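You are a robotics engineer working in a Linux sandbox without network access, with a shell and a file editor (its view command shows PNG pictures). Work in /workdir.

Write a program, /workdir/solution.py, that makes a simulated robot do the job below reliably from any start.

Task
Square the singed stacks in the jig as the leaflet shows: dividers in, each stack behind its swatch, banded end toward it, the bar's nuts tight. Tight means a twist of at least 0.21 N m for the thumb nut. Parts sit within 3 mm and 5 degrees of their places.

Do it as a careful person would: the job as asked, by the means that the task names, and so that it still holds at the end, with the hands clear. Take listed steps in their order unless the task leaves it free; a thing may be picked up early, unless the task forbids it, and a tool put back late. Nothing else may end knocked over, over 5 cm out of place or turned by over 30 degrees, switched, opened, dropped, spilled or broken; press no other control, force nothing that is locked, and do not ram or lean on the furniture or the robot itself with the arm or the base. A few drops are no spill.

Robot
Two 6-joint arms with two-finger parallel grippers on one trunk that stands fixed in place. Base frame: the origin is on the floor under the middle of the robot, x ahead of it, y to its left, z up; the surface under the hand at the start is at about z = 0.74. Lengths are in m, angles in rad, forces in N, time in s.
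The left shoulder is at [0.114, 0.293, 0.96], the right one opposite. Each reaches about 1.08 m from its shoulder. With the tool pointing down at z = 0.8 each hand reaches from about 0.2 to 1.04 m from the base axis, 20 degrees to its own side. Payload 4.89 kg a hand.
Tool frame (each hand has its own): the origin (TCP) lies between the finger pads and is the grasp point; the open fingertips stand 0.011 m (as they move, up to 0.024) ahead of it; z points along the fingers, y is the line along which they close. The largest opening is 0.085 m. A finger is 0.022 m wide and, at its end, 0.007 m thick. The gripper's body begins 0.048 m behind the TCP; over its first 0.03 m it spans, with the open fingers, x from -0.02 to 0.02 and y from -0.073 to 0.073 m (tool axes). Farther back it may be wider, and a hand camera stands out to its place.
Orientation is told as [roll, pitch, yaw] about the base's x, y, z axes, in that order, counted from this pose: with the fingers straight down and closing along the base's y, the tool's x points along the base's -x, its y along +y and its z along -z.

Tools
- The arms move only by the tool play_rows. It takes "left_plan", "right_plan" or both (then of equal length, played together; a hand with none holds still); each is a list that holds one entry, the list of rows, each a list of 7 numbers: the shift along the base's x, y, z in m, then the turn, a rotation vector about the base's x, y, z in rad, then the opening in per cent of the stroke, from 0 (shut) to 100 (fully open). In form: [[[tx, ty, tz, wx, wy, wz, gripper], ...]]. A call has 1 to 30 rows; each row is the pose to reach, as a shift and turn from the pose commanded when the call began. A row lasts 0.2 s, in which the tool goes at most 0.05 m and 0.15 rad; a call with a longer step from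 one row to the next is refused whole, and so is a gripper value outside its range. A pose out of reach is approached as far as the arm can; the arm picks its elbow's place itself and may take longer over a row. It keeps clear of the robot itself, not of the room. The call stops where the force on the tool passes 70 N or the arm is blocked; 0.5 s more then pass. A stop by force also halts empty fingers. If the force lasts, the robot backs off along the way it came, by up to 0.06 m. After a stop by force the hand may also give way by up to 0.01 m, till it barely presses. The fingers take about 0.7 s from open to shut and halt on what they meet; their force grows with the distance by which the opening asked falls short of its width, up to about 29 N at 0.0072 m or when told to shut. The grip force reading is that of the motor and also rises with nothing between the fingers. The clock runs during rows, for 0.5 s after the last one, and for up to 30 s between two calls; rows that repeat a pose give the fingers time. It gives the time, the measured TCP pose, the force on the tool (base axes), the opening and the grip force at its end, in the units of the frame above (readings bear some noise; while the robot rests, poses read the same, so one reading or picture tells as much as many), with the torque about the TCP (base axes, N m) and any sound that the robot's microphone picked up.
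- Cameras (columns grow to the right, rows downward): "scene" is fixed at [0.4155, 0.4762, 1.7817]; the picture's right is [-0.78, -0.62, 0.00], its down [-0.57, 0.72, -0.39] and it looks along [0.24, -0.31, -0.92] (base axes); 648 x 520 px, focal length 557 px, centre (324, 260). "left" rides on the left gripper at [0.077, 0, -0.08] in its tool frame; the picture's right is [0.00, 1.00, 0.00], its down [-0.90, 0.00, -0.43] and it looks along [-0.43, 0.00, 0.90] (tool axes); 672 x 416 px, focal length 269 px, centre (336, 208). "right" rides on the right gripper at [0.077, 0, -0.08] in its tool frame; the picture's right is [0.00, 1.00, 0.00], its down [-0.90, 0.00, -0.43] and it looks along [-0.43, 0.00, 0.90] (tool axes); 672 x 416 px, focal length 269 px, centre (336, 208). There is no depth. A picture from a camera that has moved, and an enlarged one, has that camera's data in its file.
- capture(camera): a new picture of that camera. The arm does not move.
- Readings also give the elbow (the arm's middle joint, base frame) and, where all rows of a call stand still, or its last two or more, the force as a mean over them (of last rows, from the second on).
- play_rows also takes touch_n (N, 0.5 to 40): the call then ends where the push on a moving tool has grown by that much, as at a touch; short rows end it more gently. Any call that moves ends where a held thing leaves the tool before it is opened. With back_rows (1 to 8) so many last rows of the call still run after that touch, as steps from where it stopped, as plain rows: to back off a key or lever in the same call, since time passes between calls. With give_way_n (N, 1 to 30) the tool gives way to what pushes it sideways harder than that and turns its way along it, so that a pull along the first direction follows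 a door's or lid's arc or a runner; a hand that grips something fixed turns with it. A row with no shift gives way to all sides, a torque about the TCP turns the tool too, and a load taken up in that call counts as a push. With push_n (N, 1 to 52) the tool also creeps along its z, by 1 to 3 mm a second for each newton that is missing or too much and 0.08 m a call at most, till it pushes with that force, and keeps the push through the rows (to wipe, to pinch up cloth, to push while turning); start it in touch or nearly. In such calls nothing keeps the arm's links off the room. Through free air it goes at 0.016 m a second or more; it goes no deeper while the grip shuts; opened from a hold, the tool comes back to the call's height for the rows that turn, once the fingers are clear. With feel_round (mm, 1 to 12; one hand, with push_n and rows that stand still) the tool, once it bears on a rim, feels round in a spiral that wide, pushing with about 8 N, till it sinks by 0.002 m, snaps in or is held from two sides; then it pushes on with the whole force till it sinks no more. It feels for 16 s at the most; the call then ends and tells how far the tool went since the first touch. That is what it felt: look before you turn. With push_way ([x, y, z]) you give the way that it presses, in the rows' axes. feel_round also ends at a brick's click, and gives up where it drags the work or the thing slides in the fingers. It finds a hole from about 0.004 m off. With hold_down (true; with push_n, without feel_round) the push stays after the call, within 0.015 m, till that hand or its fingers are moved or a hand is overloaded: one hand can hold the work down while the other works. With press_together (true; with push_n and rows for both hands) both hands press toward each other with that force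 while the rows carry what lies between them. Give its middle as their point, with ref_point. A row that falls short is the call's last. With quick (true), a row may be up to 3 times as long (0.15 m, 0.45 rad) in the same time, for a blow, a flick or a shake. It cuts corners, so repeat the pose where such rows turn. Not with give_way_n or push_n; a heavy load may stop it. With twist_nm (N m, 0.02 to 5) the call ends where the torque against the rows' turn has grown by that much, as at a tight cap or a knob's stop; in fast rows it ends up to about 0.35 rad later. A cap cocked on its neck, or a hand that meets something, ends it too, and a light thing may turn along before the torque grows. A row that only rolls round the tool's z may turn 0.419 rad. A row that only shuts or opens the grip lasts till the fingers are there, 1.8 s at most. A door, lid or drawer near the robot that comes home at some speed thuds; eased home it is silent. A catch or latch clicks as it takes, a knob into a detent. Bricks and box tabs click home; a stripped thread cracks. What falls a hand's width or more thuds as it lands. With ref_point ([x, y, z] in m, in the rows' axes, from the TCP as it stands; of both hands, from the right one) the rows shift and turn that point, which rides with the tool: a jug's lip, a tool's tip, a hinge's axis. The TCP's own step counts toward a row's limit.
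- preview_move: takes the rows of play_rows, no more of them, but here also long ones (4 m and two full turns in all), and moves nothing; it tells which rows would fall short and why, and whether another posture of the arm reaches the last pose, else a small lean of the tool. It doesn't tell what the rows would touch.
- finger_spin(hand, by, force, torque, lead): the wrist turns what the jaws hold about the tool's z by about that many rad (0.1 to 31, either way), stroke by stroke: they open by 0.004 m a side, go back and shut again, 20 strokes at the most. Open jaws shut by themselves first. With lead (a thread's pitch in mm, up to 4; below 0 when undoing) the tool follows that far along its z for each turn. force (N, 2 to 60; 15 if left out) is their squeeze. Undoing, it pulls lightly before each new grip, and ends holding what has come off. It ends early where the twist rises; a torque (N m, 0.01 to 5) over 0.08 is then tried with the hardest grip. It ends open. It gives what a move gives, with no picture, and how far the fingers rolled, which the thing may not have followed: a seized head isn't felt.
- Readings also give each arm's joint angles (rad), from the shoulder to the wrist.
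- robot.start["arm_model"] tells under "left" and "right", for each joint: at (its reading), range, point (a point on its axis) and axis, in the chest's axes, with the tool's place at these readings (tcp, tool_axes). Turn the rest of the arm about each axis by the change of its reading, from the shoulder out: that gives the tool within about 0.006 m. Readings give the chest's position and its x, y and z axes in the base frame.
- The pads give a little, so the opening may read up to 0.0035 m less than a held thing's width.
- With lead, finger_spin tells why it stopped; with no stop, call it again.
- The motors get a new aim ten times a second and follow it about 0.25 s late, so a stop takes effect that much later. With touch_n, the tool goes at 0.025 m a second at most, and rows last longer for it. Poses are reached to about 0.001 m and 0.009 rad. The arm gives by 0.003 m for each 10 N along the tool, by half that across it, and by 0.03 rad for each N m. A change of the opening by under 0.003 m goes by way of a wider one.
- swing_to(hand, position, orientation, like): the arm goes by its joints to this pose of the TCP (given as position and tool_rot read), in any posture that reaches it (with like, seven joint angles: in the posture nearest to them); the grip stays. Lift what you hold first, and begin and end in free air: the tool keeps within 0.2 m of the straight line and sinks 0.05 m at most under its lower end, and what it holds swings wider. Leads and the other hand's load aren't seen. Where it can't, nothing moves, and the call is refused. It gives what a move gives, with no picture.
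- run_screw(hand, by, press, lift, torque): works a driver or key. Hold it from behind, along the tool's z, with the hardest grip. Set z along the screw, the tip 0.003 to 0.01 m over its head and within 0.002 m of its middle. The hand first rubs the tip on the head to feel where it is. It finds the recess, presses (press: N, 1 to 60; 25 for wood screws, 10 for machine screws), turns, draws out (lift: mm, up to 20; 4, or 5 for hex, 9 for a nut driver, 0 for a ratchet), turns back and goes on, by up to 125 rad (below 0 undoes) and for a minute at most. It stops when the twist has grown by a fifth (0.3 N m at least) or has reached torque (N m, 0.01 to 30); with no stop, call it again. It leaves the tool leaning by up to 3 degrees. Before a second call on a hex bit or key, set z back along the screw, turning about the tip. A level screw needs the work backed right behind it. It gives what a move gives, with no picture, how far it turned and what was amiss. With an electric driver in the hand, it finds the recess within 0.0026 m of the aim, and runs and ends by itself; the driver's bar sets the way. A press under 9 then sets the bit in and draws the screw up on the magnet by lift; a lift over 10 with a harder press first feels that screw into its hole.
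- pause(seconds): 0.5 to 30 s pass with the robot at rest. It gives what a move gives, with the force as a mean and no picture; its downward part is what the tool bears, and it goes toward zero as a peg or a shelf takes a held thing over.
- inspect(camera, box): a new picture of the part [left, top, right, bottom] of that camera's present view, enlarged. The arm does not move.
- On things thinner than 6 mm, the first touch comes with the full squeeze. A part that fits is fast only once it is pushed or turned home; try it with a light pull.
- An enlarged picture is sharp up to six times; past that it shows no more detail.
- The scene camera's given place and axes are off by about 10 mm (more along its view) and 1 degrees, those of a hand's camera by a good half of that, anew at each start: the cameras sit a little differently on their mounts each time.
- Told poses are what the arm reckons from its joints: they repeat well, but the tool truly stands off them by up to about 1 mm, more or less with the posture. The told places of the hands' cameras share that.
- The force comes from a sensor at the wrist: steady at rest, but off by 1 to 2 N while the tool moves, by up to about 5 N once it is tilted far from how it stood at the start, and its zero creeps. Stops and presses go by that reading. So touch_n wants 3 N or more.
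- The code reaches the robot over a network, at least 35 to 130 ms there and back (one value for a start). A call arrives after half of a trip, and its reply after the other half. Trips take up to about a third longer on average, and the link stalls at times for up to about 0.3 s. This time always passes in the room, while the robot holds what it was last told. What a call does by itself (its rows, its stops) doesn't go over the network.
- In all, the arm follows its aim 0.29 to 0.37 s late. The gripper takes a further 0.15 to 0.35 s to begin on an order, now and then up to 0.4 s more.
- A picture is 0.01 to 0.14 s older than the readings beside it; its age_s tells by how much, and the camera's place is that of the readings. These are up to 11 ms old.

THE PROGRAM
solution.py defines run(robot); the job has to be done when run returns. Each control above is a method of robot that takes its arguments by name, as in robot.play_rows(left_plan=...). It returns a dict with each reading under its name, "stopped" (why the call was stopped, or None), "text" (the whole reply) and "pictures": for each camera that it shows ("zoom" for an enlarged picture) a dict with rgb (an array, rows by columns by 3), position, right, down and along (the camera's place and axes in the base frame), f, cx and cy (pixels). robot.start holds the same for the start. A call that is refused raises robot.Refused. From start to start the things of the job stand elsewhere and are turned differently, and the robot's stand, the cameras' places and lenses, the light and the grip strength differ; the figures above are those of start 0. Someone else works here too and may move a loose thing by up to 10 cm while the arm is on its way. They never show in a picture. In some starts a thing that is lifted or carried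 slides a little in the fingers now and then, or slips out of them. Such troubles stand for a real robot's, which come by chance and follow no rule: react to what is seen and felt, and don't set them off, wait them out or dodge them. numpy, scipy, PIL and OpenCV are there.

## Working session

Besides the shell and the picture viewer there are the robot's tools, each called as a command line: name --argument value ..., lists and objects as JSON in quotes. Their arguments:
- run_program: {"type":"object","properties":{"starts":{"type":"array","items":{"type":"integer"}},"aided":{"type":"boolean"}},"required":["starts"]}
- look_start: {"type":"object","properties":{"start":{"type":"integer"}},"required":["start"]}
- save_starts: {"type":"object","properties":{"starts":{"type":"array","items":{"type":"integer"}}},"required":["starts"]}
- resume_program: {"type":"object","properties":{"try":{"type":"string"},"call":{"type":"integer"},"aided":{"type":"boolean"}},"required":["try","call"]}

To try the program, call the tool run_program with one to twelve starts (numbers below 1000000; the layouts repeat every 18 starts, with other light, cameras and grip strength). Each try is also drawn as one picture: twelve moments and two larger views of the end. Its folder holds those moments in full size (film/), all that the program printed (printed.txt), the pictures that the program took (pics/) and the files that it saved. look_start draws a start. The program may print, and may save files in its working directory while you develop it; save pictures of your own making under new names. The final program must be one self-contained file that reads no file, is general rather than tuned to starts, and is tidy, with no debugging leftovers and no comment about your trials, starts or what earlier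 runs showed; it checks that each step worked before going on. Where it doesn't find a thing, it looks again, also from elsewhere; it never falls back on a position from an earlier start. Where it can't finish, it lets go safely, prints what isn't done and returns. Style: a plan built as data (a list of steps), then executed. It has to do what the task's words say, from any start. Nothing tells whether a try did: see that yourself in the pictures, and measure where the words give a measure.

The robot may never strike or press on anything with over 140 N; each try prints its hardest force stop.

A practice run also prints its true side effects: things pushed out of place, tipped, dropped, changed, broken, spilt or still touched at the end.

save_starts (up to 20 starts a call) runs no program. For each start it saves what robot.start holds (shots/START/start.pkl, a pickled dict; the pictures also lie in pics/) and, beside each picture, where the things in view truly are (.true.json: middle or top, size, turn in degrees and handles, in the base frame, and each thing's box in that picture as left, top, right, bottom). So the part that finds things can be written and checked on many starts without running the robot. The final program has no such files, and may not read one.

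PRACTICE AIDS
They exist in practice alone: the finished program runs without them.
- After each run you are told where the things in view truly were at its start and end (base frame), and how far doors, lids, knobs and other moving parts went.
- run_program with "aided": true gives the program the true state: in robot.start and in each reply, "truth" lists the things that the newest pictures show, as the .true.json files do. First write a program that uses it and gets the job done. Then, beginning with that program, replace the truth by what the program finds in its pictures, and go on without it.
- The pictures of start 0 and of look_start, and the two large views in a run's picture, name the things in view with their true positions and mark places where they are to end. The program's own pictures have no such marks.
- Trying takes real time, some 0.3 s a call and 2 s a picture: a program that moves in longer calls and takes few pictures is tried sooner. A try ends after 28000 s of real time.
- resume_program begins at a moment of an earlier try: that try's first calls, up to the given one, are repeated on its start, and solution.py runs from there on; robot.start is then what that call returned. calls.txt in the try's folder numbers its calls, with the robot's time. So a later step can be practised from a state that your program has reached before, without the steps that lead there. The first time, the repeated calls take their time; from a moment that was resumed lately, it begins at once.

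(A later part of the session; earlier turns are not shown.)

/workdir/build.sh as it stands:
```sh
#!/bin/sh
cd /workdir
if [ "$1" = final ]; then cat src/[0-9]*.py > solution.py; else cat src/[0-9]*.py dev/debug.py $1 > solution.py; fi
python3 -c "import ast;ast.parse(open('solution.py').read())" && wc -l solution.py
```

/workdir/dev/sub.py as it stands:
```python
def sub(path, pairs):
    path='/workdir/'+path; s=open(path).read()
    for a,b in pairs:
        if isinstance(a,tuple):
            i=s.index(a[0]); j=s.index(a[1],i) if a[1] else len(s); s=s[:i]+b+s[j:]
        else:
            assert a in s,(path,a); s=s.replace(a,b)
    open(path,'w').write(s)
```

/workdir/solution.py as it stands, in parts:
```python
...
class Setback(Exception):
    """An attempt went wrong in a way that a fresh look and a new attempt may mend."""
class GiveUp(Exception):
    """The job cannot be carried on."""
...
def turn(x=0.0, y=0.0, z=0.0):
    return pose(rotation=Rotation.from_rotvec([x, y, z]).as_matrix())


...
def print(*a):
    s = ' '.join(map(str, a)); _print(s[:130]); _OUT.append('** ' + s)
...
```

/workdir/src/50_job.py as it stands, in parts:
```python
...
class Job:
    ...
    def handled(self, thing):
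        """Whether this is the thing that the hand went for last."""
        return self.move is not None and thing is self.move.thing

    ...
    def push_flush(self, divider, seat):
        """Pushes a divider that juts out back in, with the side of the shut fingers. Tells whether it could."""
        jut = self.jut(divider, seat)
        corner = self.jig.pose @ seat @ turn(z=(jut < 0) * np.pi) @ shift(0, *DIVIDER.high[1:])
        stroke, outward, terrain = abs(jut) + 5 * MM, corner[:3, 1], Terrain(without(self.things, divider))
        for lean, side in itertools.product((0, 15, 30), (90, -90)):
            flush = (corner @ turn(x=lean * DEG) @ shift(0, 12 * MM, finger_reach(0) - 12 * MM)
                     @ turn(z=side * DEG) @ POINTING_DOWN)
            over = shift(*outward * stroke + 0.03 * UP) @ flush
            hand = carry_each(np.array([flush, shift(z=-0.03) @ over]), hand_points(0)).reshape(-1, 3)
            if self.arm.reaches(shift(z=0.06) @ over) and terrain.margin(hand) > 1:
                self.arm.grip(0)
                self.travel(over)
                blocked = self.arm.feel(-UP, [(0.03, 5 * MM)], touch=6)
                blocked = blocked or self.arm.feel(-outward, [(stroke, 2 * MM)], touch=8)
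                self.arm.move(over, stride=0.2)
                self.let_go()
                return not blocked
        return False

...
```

run_program --starts '[1,5,9,13]'

```text
start 1: the program ran to its end; ended at 1324 s after 369 calls; force stops 0; side effects: none; picture: runs/025_start1/film.png
truly, at the start (base frame, m): squaring jig middle [0.796, 0.12, 0.815], turned -135.0 degrees; black lining stack middle [0.537, -0.078, 0.802], turned -140.0 degrees; blue lining stack middle [0.903, 0.29, 0.802], turned -138.0 degrees; grey lining stack middle [0.617, 0.005, 0.802], turned 39.0 degrees; brown lining stack middle [1.01, 0.386, 0.802], turned -138.0 degrees; divider middle [1.064, 0.434, 0.784], turned -138.0 degrees; divider middle [0.953, 0.336, 0.784], turned -138.0 degrees; divider middle [0.564, -0.038, 0.784], turned -141.0 degrees; clamp bar middle [0.427, -0.11, 0.756], turned -51.0 degrees; thumb nut middle [0.915, 0.492, 0.757], turned 132.0 degrees; thumb nut middle [0.808, 0.396, 0.757], turned 132.0 degrees; divider board middle [0.514, -0.04, 0.75], turned -141.0 degrees; squaring leaflet middle [0.955, -0.061, 0.873], turned -133.0 degrees
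truly, at the end (base frame, m): squaring jig middle [0.796, 0.12, 0.815], turned -135.0 degrees; black lining stack middle [0.853, 0.176, 0.807], turned -135.0 degrees; blue lining stack middle [0.814, 0.138, 0.807], turned -135.0 degrees; grey lining stack middle [0.777, 0.101, 0.807], turned -135.0 degrees; brown lining stack middle [0.741, 0.065, 0.807], turned -135.0 degrees; divider middle [0.833, 0.158, 0.789], turned -135.0 degrees; divider middle [0.796, 0.12, 0.789], turned -135.0 degrees; divider middle [0.758, 0.084, 0.789], turned -135.0 degrees; clamp bar middle [0.794, 0.124, 0.868], turned -135.0 degrees; thumb nut middle [0.88, 0.21, 0.883], turned 100.0 degrees; thumb nut middle [0.706, 0.036, 0.883], turned 112.0 degrees; squaring leaflet middle [0.955, -0.061, 0.873], turned -133.0 degrees; divider board middle [0.514, -0.04, 0.75], turned -141.0 degrees; sandal leaflet middle [0.507, -0.733, 0.983], turned -135.0 degrees
black stack behind its swatch: chaos drop
All steps are done.

start 5: the program ran to its end; ended at 1762 s after 527 calls; force stops 0; side effects: none; picture: runs/025_start5/film.png
truly, at the start (base frame, m): squaring jig middle [0.761, 0.156, 0.815], turned -135.0 degrees; black lining stack middle [0.493, -0.06, 0.802], turned -131.0 degrees; blue lining stack middle [0.869, 0.365, 0.802], turned -146.0 degrees; grey lining stack middle [0.586, 0.049, 0.802], turned 49.0 degrees; brown lining stack middle [0.989, 0.445, 0.802], turned -146.0 degrees; divider middle [1.049, 0.485, 0.784], turned -146.0 degrees; divider middle [0.926, 0.402, 0.784], turned -146.0 degrees; divider middle [0.542, -0.002, 0.784], turned -131.0 degrees; clamp bar middle [0.42, -0.098, 0.756], turned -41.0 degrees; thumb nut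 middle [0.91, 0.563, 0.757], turned 124.0 degrees; thumb nut middle [0.79, 0.483, 0.757], turned 124.0 degrees; divider board middle [0.493, -0.013, 0.75], turned -131.0 degrees
truly, at the end (base frame, m): squaring jig middle [0.761, 0.156, 0.815], turned -135.0 degrees; black lining stack middle [0.817, 0.211, 0.807], turned -135.0 degrees; blue lining stack middle [0.78, 0.175, 0.807], turned -135.0 degrees; grey lining stack middle [0.743, 0.138, 0.807], turned -135.0 degrees; brown lining stack middle [0.706, 0.1, 0.807], turned -135.0 degrees; divider middle [0.762, 0.155, 0.789], turned -135.0 degrees; divider middle [0.798, 0.194, 0.789], turned -135.0 degrees; divider middle [0.724, 0.119, 0.789], turned -135.0 degrees; clamp bar middle [0.758, 0.158, 0.868], turned 45.0 degrees; thumb nut middle [0.845, 0.245, 0.883], turned 111.0 degrees; thumb nut middle [0.671, 0.072, 0.883], turned 108.0 degrees; divider board middle [0.493, -0.013, 0.75], turned -131.0 degrees; squaring leaflet middle [0.975, 0.053, 0.873], turned -133.0 degrees; sandal leaflet middle [0.471, -0.698, 0.983], turned -135.0 degrees
dividers into their slots: the red divider does not sit as it should
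blue stack behind its swatch: chaos drop
brown stack behind its swatch: chaos drop
solution.py:2178: RuntimeWarning: invalid value encountered in arccos
  lean = [np.arccos(-(p @ g.hold)[2, 2]) / DEG for p in (m.thing.pose, m.goal)]
grey stack behind its swatch: chaos drop
All steps are done.

start 9: the program ran to its end; ended at 1122 s after 310 calls; force stops 0; side effects: none; picture: runs/025_start9/film.png
truly, at the start (base frame, m): squaring jig middle [0.761, 0.226, 0.815], turned -135.0 degrees; black lining stack middle [0.488, 0.033, 0.802], turned -134.0 degrees; blue lining stack middle [0.852, 0.42, 0.802], turned -138.0 degrees; grey lining stack middle [0.563, 0.13, 0.802], turned 53.0 degrees; brown lining stack middle [0.959, 0.517, 0.802], turned -138.0 degrees; divider middle [1.013, 0.565, 0.784], turned -138.0 degrees; divider middle [0.902, 0.466, 0.784], turned -138.0 degrees; divider middle [0.523, 0.075, 0.784], turned -127.0 degrees; clamp bar middle [0.408, -0.029, 0.756], turned -37.0 degrees; thumb nut middle [0.864, 0.622, 0.757], turned 132.0 degrees; thumb nut middle [0.746, 0.54, 0.758], turned 128.0 degrees; divider board middle [0.475, 0.061, 0.75], turned -127.0 degrees; squaring leaflet middle [0.884, -0.036, 0.873], turned -134.0 degrees
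truly, at the end (base frame, m): squaring jig middle [0.761, 0.226, 0.815], turned -135.0 degrees; black lining stack middle [0.816, 0.283, 0.807], turned -135.0 degrees; blue lining stack middle [0.78, 0.245, 0.807], turned -135.0 degrees; grey lining stack middle [0.743, 0.208, 0.807], turned -135.0 degrees; brown lining stack middle [0.704, 0.171, 0.807], turned -135.0 degrees; divider middle [0.797, 0.264, 0.789], turned -135.0 degrees; divider middle [0.762, 0.225, 0.789], turned -135.0 degrees; divider middle [0.722, 0.19, 0.789], turned -135.0 degrees; clamp bar middle [0.759, 0.23, 0.868], turned 45.0 degrees; thumb nut middle [0.845, 0.316, 0.883], turned 86.0 degrees; thumb nut middle [0.671, 0.142, 0.883], turned 87.0 degrees; sandal leaflet middle [0.471, -0.627, 0.983], turned -135.0 degrees; squaring leaflet middle [0.884, -0.036, 0.873], turned -134.0 degrees; divider board middle [0.475, 0.061, 0.75], turned -127.0 degrees
All steps are done.

start 13: the program ran to its end; ended at 1416 s after 419 calls; force stops 0; side effects: none; picture: runs/025_start13/film.png
truly, at the start (base frame, m): squaring jig middle [0.761, 0.156, 0.815], turned -135.0 degrees; black lining stack middle [0.467, -0.048, 0.802], turned -141.0 degrees; blue lining stack middle [0.882, 0.322, 0.802], turned -130.0 degrees; grey lining stack middle [0.579, 0.044, 0.802], turned 39.0 degrees; brown lining stack middle [0.975, 0.433, 0.802], turned -130.0 degrees; divider middle [1.021, 0.488, 0.784], turned -130.0 degrees; divider middle [0.926, 0.375, 0.784], turned -130.0 degrees; divider middle [0.526, 0.001, 0.784], turned -141.0 degrees; clamp bar middle [0.425, -0.128, 0.756], turned -33.0 degrees; thumb nut middle [0.866, 0.524, 0.757], turned 140.0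 degrees; thumb nut middle [0.766, 0.43, 0.758], turned -36.0 degrees; divider board middle [0.476, -0.002, 0.75], turned -141.0 degrees; squaring leaflet middle [0.851, -0.076, 0.873], turned -137.0 degrees
truly, at the end (base frame, m): squaring jig middle [0.761, 0.156, 0.815], turned -135.0 degrees; black lining stack middle [0.816, 0.211, 0.807], turned -135.0 degrees; blue lining stack middle [0.779, 0.174, 0.807], turned -135.0 degrees; grey lining stack middle [0.742, 0.137, 0.807], turned -135.0 degrees; brown lining stack middle [0.705, 0.101, 0.807], turned -135.0 degrees; divider middle [0.797, 0.194, 0.789], turned -135.0 degrees; divider middle [0.761, 0.155, 0.789], turned -135.0 degrees; divider middle [0.723, 0.12, 0.789], turned -135.0 degrees; clamp bar middle [0.758, 0.158, 0.868], turned 45.0 degrees; thumb nut middle [0.845, 0.246, 0.883], turned 99.0 degrees; thumb nut middle [0.671, 0.071, 0.883], turned -53.0 degrees; squaring leaflet middle [0.851, -0.076, 0.873], turned -137.0 degrees; divider board middle [0.476, -0.002, 0.75], turned -141.0 degrees; sandal leaflet middle [0.471, -0.698, 0.983], turned -135.0 degrees
blue stack behind its swatch: chaos drop
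grey stack behind its swatch: chaos drop
All steps are done.
```

```bash
cd /workdir; python3 dev/brief.py 025 | cut -c1-330
```

```text
##### 025_start1
p24 red divider c=4.0 w=16 tip=[0 48 39] lean=30>30 seat  ** CHAOS offset 11|0.98 |0.94 => [0.6 11.5 0.2 -0.3 -0.2 0] => [0.7 12.2 1.2 -0.1 -0.2 0]  ** PUSH True=> [1.6 1.2 0.7 0 -1 0.1] 
p65 red divider c=3.3 w=16 tip=[0 18 53] lean=0>0 seat  ** CHAOS offset -7|0.82 |0.86 => [-0 -5.6 1.2 -0.9 -0.6 0] => [0.1 -7 0.7 0 -0.5 -0]  ** PUSH True=> [0.3 -0.2 0.6 -0 -0.6 0] 
p104 red divider c=5.4 w=16 tip=[0 46 53] lean=10>10 seat  ** CHAOS offset 5|0.98 |0.94 => [-0.2 5 0 -0.2 -0.2 -0] => [0.1 5.2 0.9 0 -0.4 -0.1]  ** PUSH True=> [-0 1.8 0.9 -0 -0.2 -0.1] 
p163 black stack c=2.5 w=32 tip=[0 -22 77] lean=10>10 seat |0.89  ** CHAOS black stack row 23/42 ** black stack behind its swatch: chaos drop
r174  ? wooden jig 0.57 ? red divider 0.52 ? grey stack 0.49
    H black stack v51-58 0.73[685.6 57.5 825.8]up[5 -61 79] 0.45[682.1 60.9 827.7]up[8 -59 80] 0.42[681.9 58.4 832.2]up[6 -53 85]
    H black stack v59-61 0.69[685.5 57.5 826]up[5 -61 79] 0.69[685.5 57.5 826]up[5 -61 79] 0.44[688.4 59.7 832.2]up[4 -47 88] ? grey stack 0.50
    H grey stack v51-58 0.83[615.8 5.4 801.4]up[0 -0 100] 0.83[615.8 5.4 801.4]up[0 -0 100] 0.64[613.6 7.2 801]up[-1 -7 100]
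    H grey stack v62-64 0.82[615.7 5.4 802]up[-0 -0 100] 0.82[615.7 5.4 802]up[-0 -0 100]
p252 grey stack c=1.5 w=32 tip=[0 -6 73] lean=0>0 seat |0.64B |0.81 => [0.4 -0.2 0.9 -0.1 0 0.1] => [-0.3 1.8 0.6 0 0.1 -0.1] => [-0.3 1.8 0.6 0 0.1 -0.1] => [0.4 1.8 1 -0 -0.7 -0.1]  ** PUSH True=> [-0 1.8 0.8 -0.1 -0.2 -0] => [0.8 1.2 0.9 -0.2 -0.3 0.1] => [0.3 0 0.8 -0.1 -0.2 0.1] 
p342 brass nut c=0.7 w=29 tip=[0 0 4] lean=0>0 seat |0.98 |0.93 => [-0.1 0.9 0.6 -0.2 -0.2 0]  ** All steps are done. rss 388 cpu 200
##### 025_start13
p24 red divider c=2.5 w=16 tip=[0 14 48] lean=20>20 seat  ** CHAOS offset 11|0.96 |0.95 => [-1.1 9.5 -0.4 -0.7 0.6 -0] => [0.1 11.1 0.8 0.1 -0.3 -0.1]  ** PUSH True=> [0.2 2 0.7 -0 -0.5 -0.1] 
p65 red divider c=2.6 w=16 tip=[0 -30 42] lean=0>0 seat  ** CHAOS offset -7|0.98 |0.98 |0.98 => [0.5 -7 0.1 0.4 -0.9 -0.1] => [0.2 -7.3 0.5 -0 -0.5 0]  ** PUSH True=> [0 -0.5 0.5 0 -0.4 0.1] 
p107 red divider c=2.1 w=16 tip=[0 22 38] lean=10>10 seat  ** CHAOS offset 5|0.97 |0.93 => [0.2 4.7 0.2 -0.1 -0.1 0.2] => [0.6 4.8 0.7 -0 -0.4 0.1]  ** PUSH True=> [0.2 2.2 0.6 0 -0.2 0.1] 
p147 blue stack c=1.0 w=32 tip=[0 -6 78] lean=0>0 seat |0.94  ** CHAOS blue stack row 3/38 ** blue stack behind its swatch: chaos drop
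r157 
    H blue stack v47-54 0.78[881.6 324.2 802.1]up[-0 0 100] 0.05[856.4 307.7 865.4]up[0 -0 100]
    H blue stack v55-57 0.84[881.7 324 801.5]up[0 0 100] 0.84[881.7 324 801.5]up[0 0 100]
p245 grey stack c=1.5 w=32 tip=[0 -6 73] lean=0>0 seat |0.72B  ** CHAOS grey stack row 19/52 ** grey stack behind its swatch: chaos drop
r255 
    H grey stack v76-83 0.77[609.7 -40.8 797.6]up[0 6 100] 0.63[610.4 -36.7 795.8]up[0 0 100] 0.54[609.1 -35.7 799.2]up[1 -7 100]
    H grey stack v84-86 0.74[609.4 -40.8 797.5]up[0 6 100] 0.74[609.4 -40.9 797.5]up[0 6 100] 0.71[609.6 -39.8 797.3]up[0 4 100]
p283 grey stack c=1.4 w=32 tip=[0 -6 73] lean=4>0 seat |0.80B |0.87 => [0.2 0.4 0.5 0.1 -0.1 -0.2] => [0.3 2.2 0.4 0 -0.4 0.1] => [0.3 2.2 0.4 0 -0.4 0.1] => [0.1 2.2 0.7 0 -0.1 0.1]  ** PUSH True=> [0.2 1.7 0.5 -0 -0.2 0.1] => [-0.4 2 0.6 -0.1 -0 -0.1] => [-0.3 2.1 0.6 -0 -0.1 -0.1] => [0.1 2.1 0.3 -0 -0.5 -0]  ** PUSH True=> [
p392 brass nut c=0.7 w=29 tip=[0 0 4] lean=0>0 seat |1.00 |0.91 => [-0.2 0.6 1 -0.1 -0.1 -0]  ** All steps are done. rss 397 cpu 188
##### 025_start5
p24 red divider c=4.6 w=16 tip=[0 58 35] lean=40>40 seat  ** CHAOS offset 11|0.99B[0.9 -0.8 -4.3 -0 -3.6 -0] |0.99[1 -0.8 -4.3 -0.1 -3.6 -0] |0.96B |0.98B[0.8 -0.9 -2.3 -0.1 -2.8 0] |0.99[0.8 -0.9 -2.3 -0.1 -2.8 -0] => [-0.1 11.1 0.4 -0.3 -0.1 -0.3] => [0.1 12 1.2 -0.1 -0.2 -0.4]  ** PUSH False ** dividers into their slots: the 
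r65 
    H red divider v22-29 0.88[789.8 199.8 788.7]up[0 0 100] 0.88[789.8 199.8 788.7]up[0 0 100]
    H red divider v30-32 0.90[789.7 199.9 788.6]up[0 0 100] 0.90[789.7 199.9 788.6]up[0 0 100]
p93 red divider c=0.6 w=16 tip=[0 18 32] lean=0>0 seat  ** CHAOS offset -7|0.89 |0.89 => [0.5 -6.4 0.8 -1 -0.3 0.1] => [0.5 -7.4 1.1 -0.1 -0.2 0]  ** PUSH True=> [0.5 -1.7 1.3 -0 -0.2 0.1] 
p131 red divider c=2.3 w=16 tip=[0 -48 32] lean=0>0 seat  ** CHAOS offset 5|0.99 |0.95 => [0.4 4.9 -0.4 0.4 -0.5 0.1] => [0.1 3.8 1.4 -0 -0.2 0.1]  ** PUSH True=> [0.1 0.9 1.3 -0.1 -0.2 0.1] 
p191 blue stack c=1.1 w=32 tip=[0 -6 78] lean=0>0 seat |0.92  ** CHAOS blue stack row 25/29 ** blue stack behind its swatch: chaos drop
r202 
    H blue stack v62-69 0.81[863.5 376.3 801.8]up[0 -0 100] 0.18[870.1 363.8 807.8]up[0 -0 100]
    H blue stack v70-72 0.83[863.6 376.2 802.1]up[-0 -0 100] 0.83[863.6 376.2 802.1]up[-0 -0 100]
p272 brown stack c=2.1 w=32 tip=[0 -14 78] lean=20>20 seat |0.95  ** CHAOS brown stack row 14/47 ** brown stack behind its swatch: chaos drop
r282 
    H brown stack v85-92 0.83[880.2 320.5 767.9]up[-100 -2 3] 0.00[849.2 393 837]up[0 0 100]
    H brown stack v93-95 0.82[880.5 320.4 767.8]up[-100 -2 3] 0.82[880.5 320.4 767.8]up[-100 -2 3]
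p310 brown stack c=7.7 w=79 tip=[13 -50 53] lean=2>nan park[477.1 -29.3 765.1]up[-100 0 0] |0.91 |0.93  ?esting 0.1s brown stack 0.89 [477.4 -28.6 765.1]up[-100 -0 -0]
p333 brown stack c=5.9 w=80 tip=[7 -61 50] lean=30>61 park[537.1 -69.3 835.7]up[0 100 7] |0.89 |0.95  ?esting 0.1s brown stack 0.76 [536.7 -69.6 836]up[0 100 7]
p356 brown stack c=2.5 w=32 tip=[0 -28 73] lean=31>55 park[517.1 -49.3 801.9]up[0 0 100] |0.81 |0.94  ?esting 0.2s brown stack 0.90 [518 -50.3 802.1]up[0 0 100]
p397 grey stack c=1.5 w=32 tip=[0 -6 73] lean=0>0 seat |0.63B  ** CHAOS grey stack row 13/43 ** grey stack behind its swatch: chaos drop
r407 
    H grey stack v121-128 0.79[550.6 -16.7 801.3]up[0 0 100] 0.79[550.6 -16.8 801.3]up[0 0 100] 0.08[556.1 11.1 836.8]up[0 0 100]
    H grey stack v129-131 0.81[550.6 -17.1 802.1]up[0 0 100] 0.81[550.6 -17.1 802.1]up[0 0 100]
p500 brass nut c=0.7 w=29 tip=[0 0 4] lean=0>0 seat |0.86 |0.89 => [-0.4 0.5 0.7 -0 -0.1 -0]  ** All steps are done. rss 429 cpu 269
##### 025_start9
p24 red divider c=3.3 w=16 tip=[0 26 43] lean=20>20 seat  ** CHAOS offset 11|0.93 |0.89 |0.89 |0.87 => [0.2 10.8 0.7 0.2 -0.1 -0.2] => [0.2 10.7 0.8 -0 -0.1 -0.3]  ** PUSH True=> [0.3 1.5 0.8 -0.1 -0.1 -0.1] 
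p70 red divider c=2.4 w=16 tip=[0 -16 43] lean=10>10 seat  ** CHAOS offset -7|0.99 |0.98 |0.97 => [0.1 -7.1 0.2 0.2 -0.3 0] => [0.5 -7.2 0.6 0 -0.3 0.1]  ** PUSH True=> [0.4 -1.4 0.6 -0 -0.3 0.1] 
p112 red divider c=3.7 w=16 tip=[0 -8 58] lean=20>20 seat  ** CHAOS offset 5|0.91 |0.97 => [-0.2 5.1 -0.4 0.9 0.1 -0.1] => [0.2 4.6 0.8 0 -0.1 0]  ** PUSH True=> [0.3 1.4 1.4 0 -0.1 -0] 
p282 brass nut c=0.7 w=29 tip=[0 0 4] lean=0>0 seat |0.93 |0.93[2.8 0.4 -2.1 0 -0 0] => [-0.6 -0 0 -0.2 -0 -0]  ** All steps are done. rss 342 cpu 135
```

```bash
cd /workdir; grep -B9 "PUSH False" runs/025_start5/log.txt | cut -c1-260; grep -B8 "PUSH True" runs/025_start1/log.txt | grep "touch_n': 8" | cut -c1-200; sed -i 's/shift(0, 12 \* MM, finger_reach(0) - 12 \* MM)/shift(0, 11 * MM, finger_reach(0) - 12 * MM)/' src/50_job.py; grep -n "finger_reach(0) - 12" src/50_job.py
```

```text
  misfit red divider [ 0.1 12.   1.2 -0.1 -0.2 -0.4]
   [57] t=178 play l [4]  p=[ 765.3  112.1 1060.6] w=0.0 F=[-0.1  0.  -0.5] T=[ 3. -2.  1.]  
   [58] t=182 play l [16]  p=[704.5 285.  864.2] w=0.0 F=[-0.3 -0.1 -0.3] T=[ 1. -3.  2.]  
   [59] t=184 play l [6] {'touch_n': 6} p=[704.6 285.1 834.3] w=0.0 F=[0.3 0.3 0.2] T=[-2.  7.  1.]  
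   [60] t=186 play l [9] {'touch_n': 8} p=[708.8 280.7 834. ] w=0.0 F=[ 0.3  0.2 -0.6] T=[-2.  7.  0.] stopped in row 6 (left hand): the force on the tool changed by as much as was asked; the commanded pose now lies on the row's line, as far along as the tool 
   [61] t=188 play l [6]  p=[704.6 284.7 865.1] w=0.0 F=[ 0.1  0.1 -0.7] T=[-1.  3. -2.]  
   [62] t=190 play l [4]  p=[704.6 284.7 865. ] w=6.0 F=[ 0.   0.4 -0.7] T=[-6.  1. -3.]  
   [63] t=192 play l [4]  p=[704.5 285.1 895.3] w=6.0 F=[ 0.  -0.1 -1. ] T=[ 3. -1. -1.]  
   [64] t=194 play l [4]  p=[704.5 285.1 895.3] w=84.8 F=[-0.3 -0.1 -1.2] T=[ 1. -2. -2.]  
** PUSH False
   [53] t=168 play l [9] {'touch_n': 8} p=[752.7 239.7 835.2] w=0.0 F=[-0.6  0.6 -0.2] T=[-8. -1.  0.]  
   [93] t=276 play l [6] {'touch_n': 8} p=[875.8  42.5 837.1] w=0.0 F=[ 0.  -0.6 -0.5] T=[ -1. -10.   1.]  
   [132] t=383 play l [6] {'touch_n': 8} p=[678.  165.9 835.1] w=0.0 F=[-0.7 -0.3 -0.3] T=[ 2. -5. -1.]  
   [288] t=821 play l [4] {'touch_n': 8} p=[678.4 166.1 834.9] w=0.0 F=[-1.4  0.6  0.1] T=[ -6. -12.  -1.]  
329:            flush = (corner @ turn(x=lean * DEG) @ shift(0, 11 * MM, finger_reach(0) - 12 * MM)
```

View /workdir/runs/025_start5/film.png

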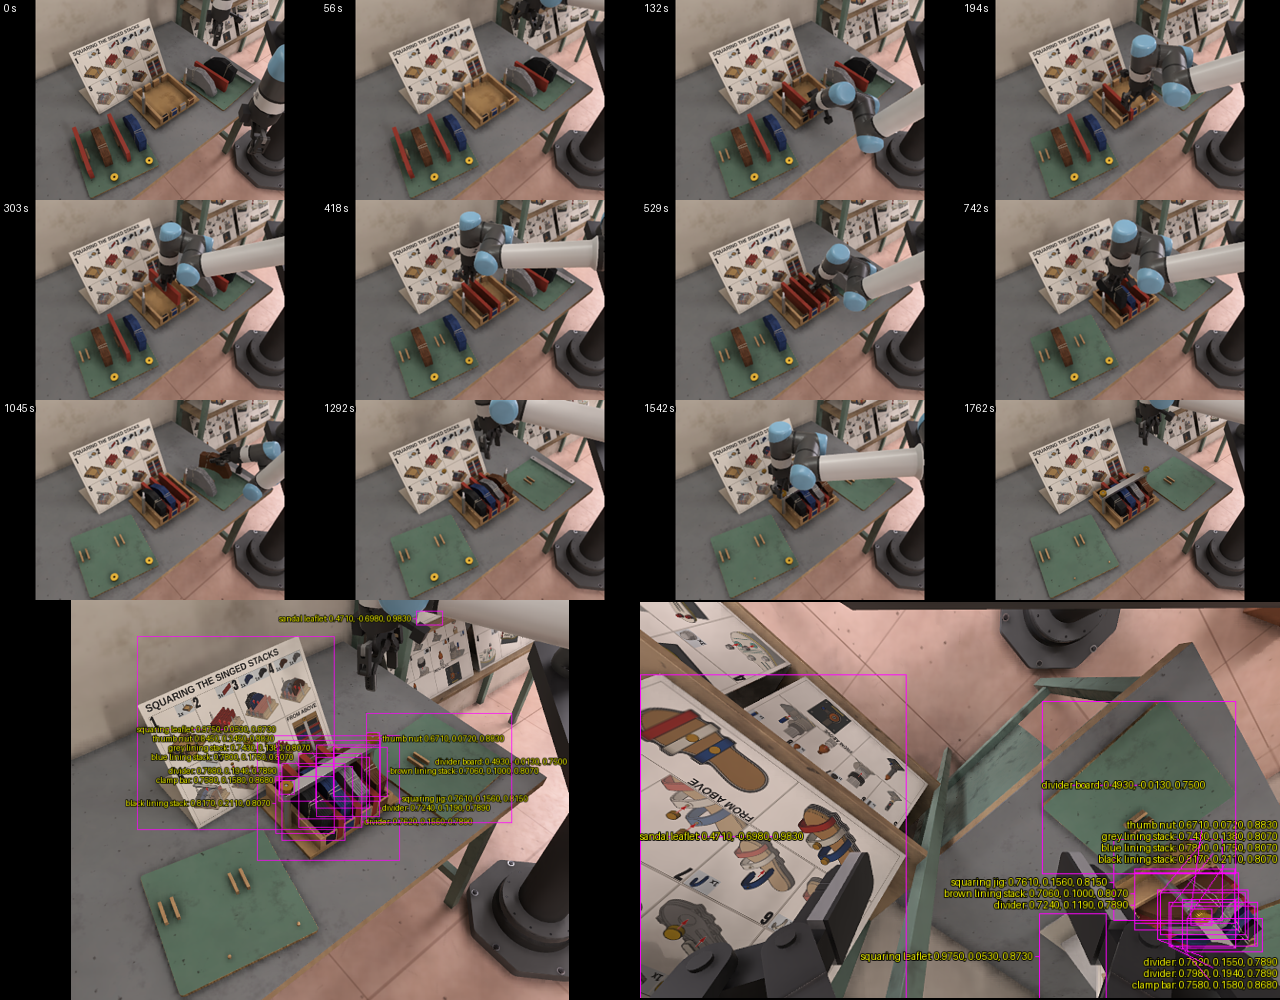

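```bash
cd /workdir; sed -n 205,345p src/50_job.py; sed -n 515,640p src/50_job.py; ./build.sh final; python3 -m pyflakes solution.py 2>&1 | head; grep -n "#" solution.py | grep -v "# ---" | cut -c1-150
```

```text
        for shape, colour in wanted:
            if (shape, colour) not in candidates:
                stances = [shift(z=self.table + rise) for rise in (0, BOARD)]
                candidates[shape, colour] = detect(shape, colour, views, cells, self.things, stances)
            found = [thing for sureness, thing in candidates[shape, colour]
                     if sureness > SURE and thing not in self.things and not overlaps(thing, self.things)]
            self.things += found[:1]
            missing += [] if found else [(shape, colour)]
        return missing

    # ---- finding things again after a setback

    def take_stock(self):
        """Looks over the whole table and finds whatever is not where it was."""
        def doubtful(thing):
            least = SURE if thing.seat is None else SURE / 2
            return self.handled(thing) or certainty(thing, views, self.things) < least

        views = self.look_round(LOOKOUTS)
        views += self.follow_jig(views)
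        self.note_leaflet(views)
        lost = sorted(filter(doubtful, self.parts), key=lambda thing: thing.seat is not None)
        for lookouts, radius in (([], 0.3), (MORE_LOOKOUTS, 0.7)):
            views += self.look_round(lookouts if lost else [])
            for thing in list(lost):
                others = [other for other in without(self.things, thing) if other not in lost or other.seat is not None]
                if not doubtful(thing) or self.find_again(thing, views, others, radius):
                    lost.remove(thing)
        for thing in lost:
            if thing.seat is None:
                raise GiveUp(f"the {thing} is not to be found on the table")
        self.ground = Ground(views, self.things, self.outline, self.table)

    def follow_jig(self, views):
        """Finds where the jig and all that is seated in it are now. Returns the close views taken."""
        jig, before = self.jig, self.jig.pose
        finds = [(certainty(jig, views, self.things), jig)]
        if finds[0][0] < SURE:
            nearby = detect(JIG, jig.colour, views, self.cells(jig.middle, 0.16), [], [shift(z=self.table)])
            finds += [find for find in nearby if abs(heading(inverse(before) @ find[1].pose)) < 1]
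        copy = Thing(JIG, jig.colour, max(finds, key=lambda find: find[0])[1].pose)
        close_views = self.look_closely(copy)
        for _ in range(2):
            for thing in [jig] + [part for part in self.parts if part.seat is not None]:
                thing.pose = copy.pose @ inverse(before) @ thing.pose
            before = copy.pose
            fit(copy, close_views, without(self.things, jig))
        return close_views

    def find_again(self, thing, views, known, radius):
        """Hunts for a thing, and notes whether it is in a seat. Tells whether it was found."""
        finds = Hunt(thing, views, known, self.table).run(self.cells(thing.middle, radius), thing.pose)
        if not finds:
            return False
        guess, close_views = finds[0][1], self.look_closely(finds[0][1])
        finds = Hunt(guess, close_views, known, self.table).run(self.cells(guess.middle, 0.12), guess.pose)
        if not finds or finds[0][0] < SURE:
            return False
        thing.pose, was_seated, thing.seat = finds[0][1].pose, thing.seat is not None, None
        for seat in self.seats(thing):
            distance, angle = self.misfit(thing, seat)
            if distance < 4.5 * MM and angle < 4 * DEG:
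                if was_seated or (thing.shape is not NUT and self.sits(thing, seat, close_views)
                                  and abs(self.jut(thing, seat)) < JUT_LIMITS[-1]):
                    thing.seat = seat
        return True

    # ---- seats

    def seats(self, thing):
        """The free poses, in the jig's frame, in which a thing may end."""
        if thing.shape is STACK:
            return [shift(self.bays[thing.colour] * MM, 0, FLOOR * MM)]
        if thing.shape is BAR:
            return [shift(0, STUDS[0][1] * MM, SHOULDER * MM) @ turn(z=side * np.pi / 2) for side in (-1, 1)]
        if thing.shape is DIVIDER:
            seats = [shift(x * MM, 0, FLOOR * MM) @ turn(z=angle) for x in SLOTS for angle in (0, np.pi)]
        else:
            seats = [shift(x * MM, y * MM, SHOULDER * MM + BAR.high[2]) @ turn(z=angle * DEG)
                     for x, y in STUDS for angle in range(0, 360, 30)]
        taken = [other.seat[:3, 3] for other in self.parts if other.shape is thing.shape and other.seat is not None]
        return [seat for seat in seats if not any(np.allclose(seat[:3, 3], place) for place in taken)]

    def misfit(self, thing, seat):
        """How far a thing is from a seat, in m and in rad."""
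        error = inverse(self.jig.pose @ seat) @ thing.pose
        angle = np.arccos(min(error[2, 2], 1)) if thing.shape is NUT else np.linalg.norm(rotvec(error))
        return np.linalg.norm(carry(error, thing.shape.middle) - thing.shape.middle), angle

    def sits(self, thing, seat, views):
        """Measures whether a thing sits in a seat. A divider may be anywhere along its slot."""
        thing.pose, sliding = self.jig.pose @ seat, thing.shape is DIVIDER
        rises = [0, 5 * MM] if thing.seat is None else [0]
        starts = thing.pose @ nudges(y=span((25 if sliding else 5) * MM, 5 * MM), z=rises)
        share = best_fit(thing, views, self.things, starts, freedom(3, 10, 3, 1.5, 1, 1))
        distance, angle = self.misfit(thing, seat @ shift(y=sliding * self.jut(thing, seat)))
        return share > SURE and distance < 2.8 * MM and angle < 3 * DEG

    def jut(self, thing, seat):
        """How far a thing is from a seat lengthwise."""
        return carry(inverse(self.jig.pose @ seat), thing.middle)[1] - thing.shape.middle[1]

    def check_seat(self, thing, seat, views):
        """Makes sure that a thing sits in its seat: in doubt it looks from three sides, and pushes a divider flush."""
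        for doubts, limit in enumerate(JUT_LIMITS):
            if doubts:
                views = self.look_closely(thing)
            self.refit(self.jig, views, STANDING)
            if self.sits(thing, seat, views):
                if thing.shape is not DIVIDER or abs(self.jut(thing, seat)) < limit:
                    thing.seat = seat
                    return
                if doubts and not self.push_flush(thing, seat):
                    break
            elif doubts:
                break
        raise Setback(f"the {thing} does not sit as it should")

    def push_flush(self, divider, seat):
        """Pushes a divider that juts out back in, with the side of the shut fingers. Tells whether it could."""
        jut = self.jut(divider, seat)
        corner = self.jig.pose @ seat @ turn(z=(jut < 0) * np.pi) @ shift(0, *DIVIDER.high[1:])
        stroke, outward, terrain = abs(jut) + 5 * MM, corner[:3, 1], Terrain(without(self.things, divider))
        for lean, side in itertools.product((0, 15, 30), (90, -90)):
            flush = (corner @ turn(x=lean * DEG) @ shift(0, 11 * MM, finger_reach(0) - 12 * MM)
                     @ turn(z=side * DEG) @ POINTING_DOWN)
            over = shift(*outward * stroke + 0.03 * UP) @ flush
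            hand = carry_each(np.array([flush, shift(z=-0.03) @ over]), hand_points(0)).reshape(-1, 3)
            if self.arm.reaches(shift(z=0.06) @ over) and terrain.margin(hand) > 1:
                self.arm.grip(0)
                self.travel(over)
                blocked = self.arm.feel(-UP, [(0.03, 5 * MM)], touch=6)
                blocked = blocked or self.arm.feel(-outward, [(stroke, 2 * MM)], touch=8)
                self.arm.move(over, stride=0.2)
                self.let_go()
                return not blocked
        return False

    # ---- planning

    def planner(self, thing, *left_out):
        for _ in range(6):
            stopped = self.arm.call("finger_spin", hand="left", by=31, lead=THREAD_PITCH_MM, torque=TIGHT_NM)
            nut.pose = self.arm.pose @ self.in_hand
            if stopped and "torque" in stopped:
                return
        raise Setback(f"the {nut} does not come tight")

    # ---- the steps of the plan

    def carry_out(self, move, on_stud):
        thing, seat = move.thing, inverse(self.jig.pose) @ move.goal
        if not self.grasp(move):
            return
        if not on_stud:
            self.lift()
            (self.insert if move.final else self.set_down)(move.goal)
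        if move.final:
            if thing.shape is NUT:
                self.tighten()
            self.let_go()
            yaw = np.arctan2(-self.arm.pose[0, 1], self.arm.pose[1, 1])
            self.check_seat(thing, seat, [self.look(), self.look_at(thing.middle, yaw, height=1.02)])
        elif fit_resting(thing, self.look_closely(thing), self.things, self.table) < SURE:
            raise Setback(f"the {thing} did not stay where it was put")

    def studs_under(self, thing):
        """The seats on whose stud a nut sits already."""
        offsets = [(seat, (inverse(self.jig.pose @ seat) @ thing.pose)[:3, 3]) for seat in self.seats(thing)]
        return [seat for seat, (x, y, z) in offsets
                if thing.shape is NUT and np.hypot(x, y) < 4 * MM and -4 * MM < z < MOUTHS[NUT] - 3 * MM]

    def fit_parts(self, shape, colour):
        """Seats every part of a kind: first one that has been handled already, else the farthest."""
        for _ in range(20):
            waiting = [thing for thing in self.parts
                       if (thing.shape, thing.colour) == (shape, colour) and thing.seat is None]
            if not waiting:
                return
            thing = max(waiting, key=lambda part: (self.handled(part), np.linalg.norm(part.middle - self.arm.base)))
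            studs = self.studs_under(thing)
            move = self.plan(thing, studs or self.seats(thing))
            self.carry_out(move, bool(studs) and move.final)
        raise GiveUp(f"the {colour} {shape.name} does not get to its place")

    def square_up(self):
        """Makes sure that the stacks have not dragged a divider along."""
        views = self.look_closely(self.jig)
        self.refit(self.jig, views, STANDING)
        for divider in [thing for thing in self.parts if thing.shape is DIVIDER]:
            if self.sits(divider, divider.seat, views) and abs(self.jut(divider, divider.seat)) > JUT_LIMITS[0]:
                self.check_seat(divider, divider.seat, views)
            divider.pose = self.jig.pose @ divider.seat

    def put_back(self):
        """Stands the load where it was taken; if that fails by sight, then from high above and by feel."""
        with contextlib.suppress(Setback, self.robot.Refused):
            self.lift()
            return self.set_down(self.origin)
        if self.held and self.arm.width > 5 * MM:
            tool = self.origin @ self.move.grasp.hold
            if np.linalg.norm((tool - self.arm.pose)[:2, 3]) > 0.03:
                height = self.table + STUD_TIP * MM + np.linalg.norm(self.load_points(), axis=1).max() + 0.02
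                for stop in (self.arm.pose, tool):
                    self.arm.move(self.arm.within_reach(raised(stop, height)), stride=0.4)
            self.arm.feel(-UP, [(self.arm.pose[2, 3] - self.table, 5 * MM)], touch=4)

    def stand_clear(self):
        """Puts any load back and lifts the open hand away."""
        self.arm.grip(self.arm.opening)
        if self.held and self.arm.width > 5 * MM:
            self.put_back()
        self.let_go()
        self.arm.move(self.arm.within_reach(raised(self.arm.pose, LOOK_Z)))

    def recover(self):
        self.stand_clear()
        if self.outline:
            self.take_stock()


PLAN = [
    ("look over the table", Job.survey),
    ("dividers into their slots", Job.fit_parts, DIVIDER, "red"),
    ("blue stack behind its swatch", Job.fit_parts, STACK, "blue"),
    ("black stack behind its swatch", Job.fit_parts, STACK, "black"),
    ("brown stack behind its swatch", Job.fit_parts, STACK, "brown"),
    ("grey stack behind its swatch", Job.fit_parts, STACK, "grey"),
    ("dividers flush", Job.square_up),
    ("clamp bar onto the studs", Job.fit_parts, BAR, "steel"),
    ("thumb nuts tight", Job.fit_parts, NUT, "brass"),
    ("hands clear", Job.stand_clear),
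]
ATTEMPTS = 16


def run(robot):
    """Works through the plan. After a setback it takes stock and starts over; steps that still hold pass at once."""
    job, left = Job(robot), PLAN
    troubles = Setback, GiveUp, robot.Refused, ValueError, QhullError, cv2.error
    for attempt in range(ATTEMPTS):
        try:
            if attempt:
                job.recover()
            left = PLAN
            while left:
                _, step, *arguments = left[0]
                step(job, *arguments)
                left = left[1:]
            print("All steps are done.")
            return
        except troubles as trouble:
            print(f"{left[0][0]}: {trouble}")
            if isinstance(trouble, GiveUp):
                break
    with contextlib.suppress(*troubles):
        job.stand_clear()
    print("Not done: " + "; ".join(name for name, *_ in left[:-1]))
2121 solution.py
python3.13: No module named pyflakes
570:# Ranges of log(red / green), log(green / blue) and log brightness.
930:    # Poses kept, tries for each, and length of a step in mm.
1182:# Where the fingers can span a thing's height: slopes in degrees and places along it in mm.
1312:# How a thing may be set down on its way to its seat, from the last stop to the first: upright, on end or tipping, flat.
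1426:    # Spread of the random steps, tries for each set of bends, and sets kept.
1497:# Distance and bearing (degrees) from the shoulder.
1500:# Yaw, pitch and roll in degrees.
1502:# How far over its seat a thing meets the first thing that guides it in.
1505:# Where to aim in one try after another: mm across and along the seat.
1508:# How far a divider may jut out of the jig at one look after another.
```

```bash
cd /workdir; grep -h " fing " runs/025_start9/log.txt | cut -c1-700; grep -h " fing " runs/02[345]*/log.txt | sed 's/.*\] \(stopped\|it \|ended\)/\1/' | cut -c1-160 | sed 's/[0-9]\+\.[0-9]\+ rad/X rad/g' | sort | uniq -c | sort -rn | head -20
```

```text
   [273] t=796 fing l [] {'hand': 'left', 'by': 31, 'lead': 1.25, 'torque': 0.3} p=[844.9 316.8 907.7] w=44.8 F=[ 0.9 -0.3 -0.1] T=[ 6. 13. -1.]  {'fingers rolled': 16.755, 'strokes': 6}
   [274] t=861 fing l [] {'hand': 'left', 'by': 31, 'lead': 1.25, 'torque': 0.3} p=[844.8 316.4 904.1] w=44.5 F=[1.5 0.1 0. ] T=[ 1. 23.  0.]  {'fingers rolled': 15.708, 'strokes': 6}
   [275] t=897 fing l [] {'hand': 'left', 'by': 31, 'lead': 1.25, 'torque': 0.3} p=[845.2 315.7 903.1] w=44.5 F=[ 1.   0.5 -0.6] T=[-4. 16.  2.] the twist at the wrist rose to the torque asked for {'fingers rolled': 5.341, 'strokes': 4}
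   [296] t=1006 fing l [] {'hand': 'left', 'by': 31, 'lead': 1.25, 'torque': 0.3} p=[669.6 142.4 907.5] w=44.5 F=[ 1.   0.4 -0.4] T=[-3. 17.  0.]  {'fingers rolled': 16.93, 'strokes': 6}
   [297] t=1069 fing l [] {'hand': 'left', 'by': 31, 'lead': 1.25, 'torque': 0.3} p=[670.5 142.3 904.4] w=44.5 F=[ 1.1  0.4 -0.3] T=[-4. 18. -2.]  {'fingers rolled': 15.708, 'strokes': 6}
   [298] t=1105 fing l [] {'hand': 'left', 'by': 31, 'lead': 1.25, 'torque': 0.3} p=[670.9 142.3 904.1] w=44.8 F=[ 1.  -0.5 -0.1] T=[11. 14.  0.] the twist at the wrist rose to the torque asked for {'fingers rolled': 5.341, 'strokes': 4}
      1    [515] t=1746 fing l [] {'hand': 'left', 'by': 31, 'lead': 1.25, 'torque': 0.3} p=[670.9  71.8 903.7] w=44.4 F=[ 0.8 -1.1 -0.5] T=[19. 15.  3.] the twist at t
      1    [514] t=1711 fing l [] {'hand': 'left', 'by': 31, 'lead': 1.25, 'torque': 0.3} p=[671.   71.9 904.3] w=44.4 F=[ 0.3 -0.9 -0.8] T=[15.  7.  2.]  {'fingers rol
      1    [513] t=1648 fing l [] {'hand': 'left', 'by': 31, 'lead': 1.25, 'torque': 0.3} p=[671.5  71.4 907.3] w=44.4 F=[ 0.7 -0.6  0. ] T=[10. 15.  2.]  {'fingers rol
      1    [493] t=1542 fing l [] {'hand': 'left', 'by': 31, 'lead': 1.25, 'torque': 0.3} p=[845.  245.1 903.2] w=44.4 F=[ 0.4 -0.8 -0.3] T=[13.  9.  2.] the twist at t
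      1    [492] t=1506 fing l [] {'hand': 'left', 'by': 31, 'lead': 1.25, 'torque': 0.3} p=[845.5 244.6 903.6] w=44.4 F=[ 0.8 -0.3  0.1] T=[ 8. 13.  2.]  {'fingers rol
      1    [491] t=1444 fing l [] {'hand': 'left', 'by': 31, 'lead': 1.25, 'torque': 0.3} p=[845.7 244.9 907. ] w=44.4 F=[ 0.9 -0.6  0.4] T=[12. 17.  0.]  {'fingers rol
      1    [409] t=1372 fing l [] {'hand': 'left', 'by': 31, 'lead': 1.25, 'torque': 0.3} p=[670.6 142.3 905.3] w=44.3 F=[-0.1  0.2 -0.5] T=[ 4. -3.  2.] the twist at t
      1    [408] t=1325 fing l [] {'hand': 'left', 'by': 31, 'lead': 1.25, 'torque': 0.3} p=[670.4 142.3 905.7] w=44.3 F=[-0.4  0.2 -0.1] T=[ 4. -6.  1.]  {'fingers rol
      1    [407] t=1400 fing l [] {'hand': 'left', 'by': 31, 'lead': 1.25, 'torque': 0.3} p=[670.7  71.1 904.2] w=44.4 F=[-0.2 -0.6 -0.2] T=[10. -3.  2.] the twist at t
      1    [407] t=1262 fing l [] {'hand': 'left', 'by': 31, 'lead': 1.25, 'torque': 0.3} p=[671.1 142.5 907.3] w=44.3 F=[-0.5  0.3  0.2] T=[  4. -10.   0.]  {'fingers 
      1    [406] t=1364 fing l [] {'hand': 'left', 'by': 31, 'lead': 1.25, 'torque': 0.3} p=[671.   71.  904.8] w=44.8 F=[-0.1 -0.2 -0.3] T=[5. 1. 1.]  {'fingers rolled
      1    [405] t=1297 fing l [] {'hand': 'left', 'by': 31, 'lead': 1.25, 'torque': 0.3} p=[671.1  71.  907.1] w=44.8 F=[ 0.2 -0.5 -0.4] T=[9. 6. 0.]  {'fingers rolled
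      1    [385] t=1192 fing l [] {'hand': 'left', 'by': 31, 'lead': 1.25, 'torque': 0.3} p=[844.9 245.3 904.1] w=44.4 F=[-0.1 -0.4 -0.2] T=[ 7. -1.  1.] the twist at t
      1    [384] t=1154 fing l [] {'hand': 'left', 'by': 31, 'lead': 1.25, 'torque': 0.3} p=[845.1 245.2 904.5] w=44.4 F=[-0.1 -0.4 -0.4] T=[ 7. -1.  1.]  {'fingers rol
      1    [383] t=1091 fing l [] {'hand': 'left', 'by': 31, 'lead': 1.25, 'torque': 0.3} p=[844.8 245.  906.4] w=44.8 F=[-0.3  0.  -0.8] T=[ 1. -1.  1.]  {'fingers rol
      1    [357] t=1309 fing l [] {'hand': 'left', 'by': 31, 'lead': 1.25, 'torque': 0.3} p=[706.4  36.1 904.6] w=44.5 F=[-1.4 -0.1 -0.3] T=[  1. -20.   0.] the twist a
      1    [356] t=1272 fing l [] {'hand': 'left', 'by': 31, 'lead': 1.25, 'torque': 0.3} p=[706.7  36.1 904.8] w=44.5 F=[-1.7  0.  -0.3] T=[ -2. -25.   0.]  {'fingers 
      1    [355] t=1207 fing l [] {'hand': 'left', 'by': 31, 'lead': 1.25, 'torque': 0.3} p=[707.4  36.3 907.2] w=44.9 F=[-1.1  0.6  0. ] T=[-10. -16.  -2.]  {'fingers 
      1    [353] t=1302 fing l [] {'hand': 'left', 'by': 31, 'lead': 1.25, 'torque': 0.3} p=[880.3 210.4 903.3] w=44.4 F=[-0.2  0.  -0.5] T=[ 4. -2.  0.] the twist at t
      1    [352] t=1266 fing l [] {'hand': 'left', 'by': 31, 'lead': 1.25, 'torque': 0.3} p=[880.2 210.4 904.5] w=44.4 F=[-0.3  0.3 -0.1] T=[-2. -1.  1.]  {'fingers rol
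```

```bash
cd /workdir; cat > dev/e5.py <<'E'
from sub import sub
sub('src/50_job.py',[
('''            if thing.seat is None:
                raise GiveUp(f"the {thing} is not to be found on the table")
''','''            if thing.seat is None and self.handled(thing):
                raise Setback(f"the {thing} is not to be found on the table")
'''),
('"""Looks over the whole table and finds whatever is not where it was."""','"""Looks over the whole table and finds what is not where it was. What stays hidden is sought in its turn."""'),
])
E
cd dev; python3 e5.py; cd ..; ./build.sh final; awk 'length>120' solution.py; python3 - <<'E'
import ast,re
s=open('/workdir/solution.py').read(); t=ast.parse(s)
names=[n.name for n in ast.walk(t) if isinstance(n,(ast.FunctionDef,ast.ClassDef))]+[x.id for n in t.body if isinstance(n,ast.Assign) for g in n.targets for x in ast.walk(g) if isinstance(x,ast.Name)]+[a.asname or a.name for n in t.body if isinstance(n,(ast.Import,ast.ImportFrom)) for a in n.names]
print('unused:',[n for n in set(names) if len(re.findall(r'\b'+n+r'\b',s))<2])
print('io:',re.findall(r'open\(|pickle|truth|sleep',s))
exec(compile(s,'solution.py','exec'),{})
E
cp -r src bak/src_026; cp solution.py bak/solution_026.py
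```

```text
2121 solution.py
unused: ['__str__']
io: []
```

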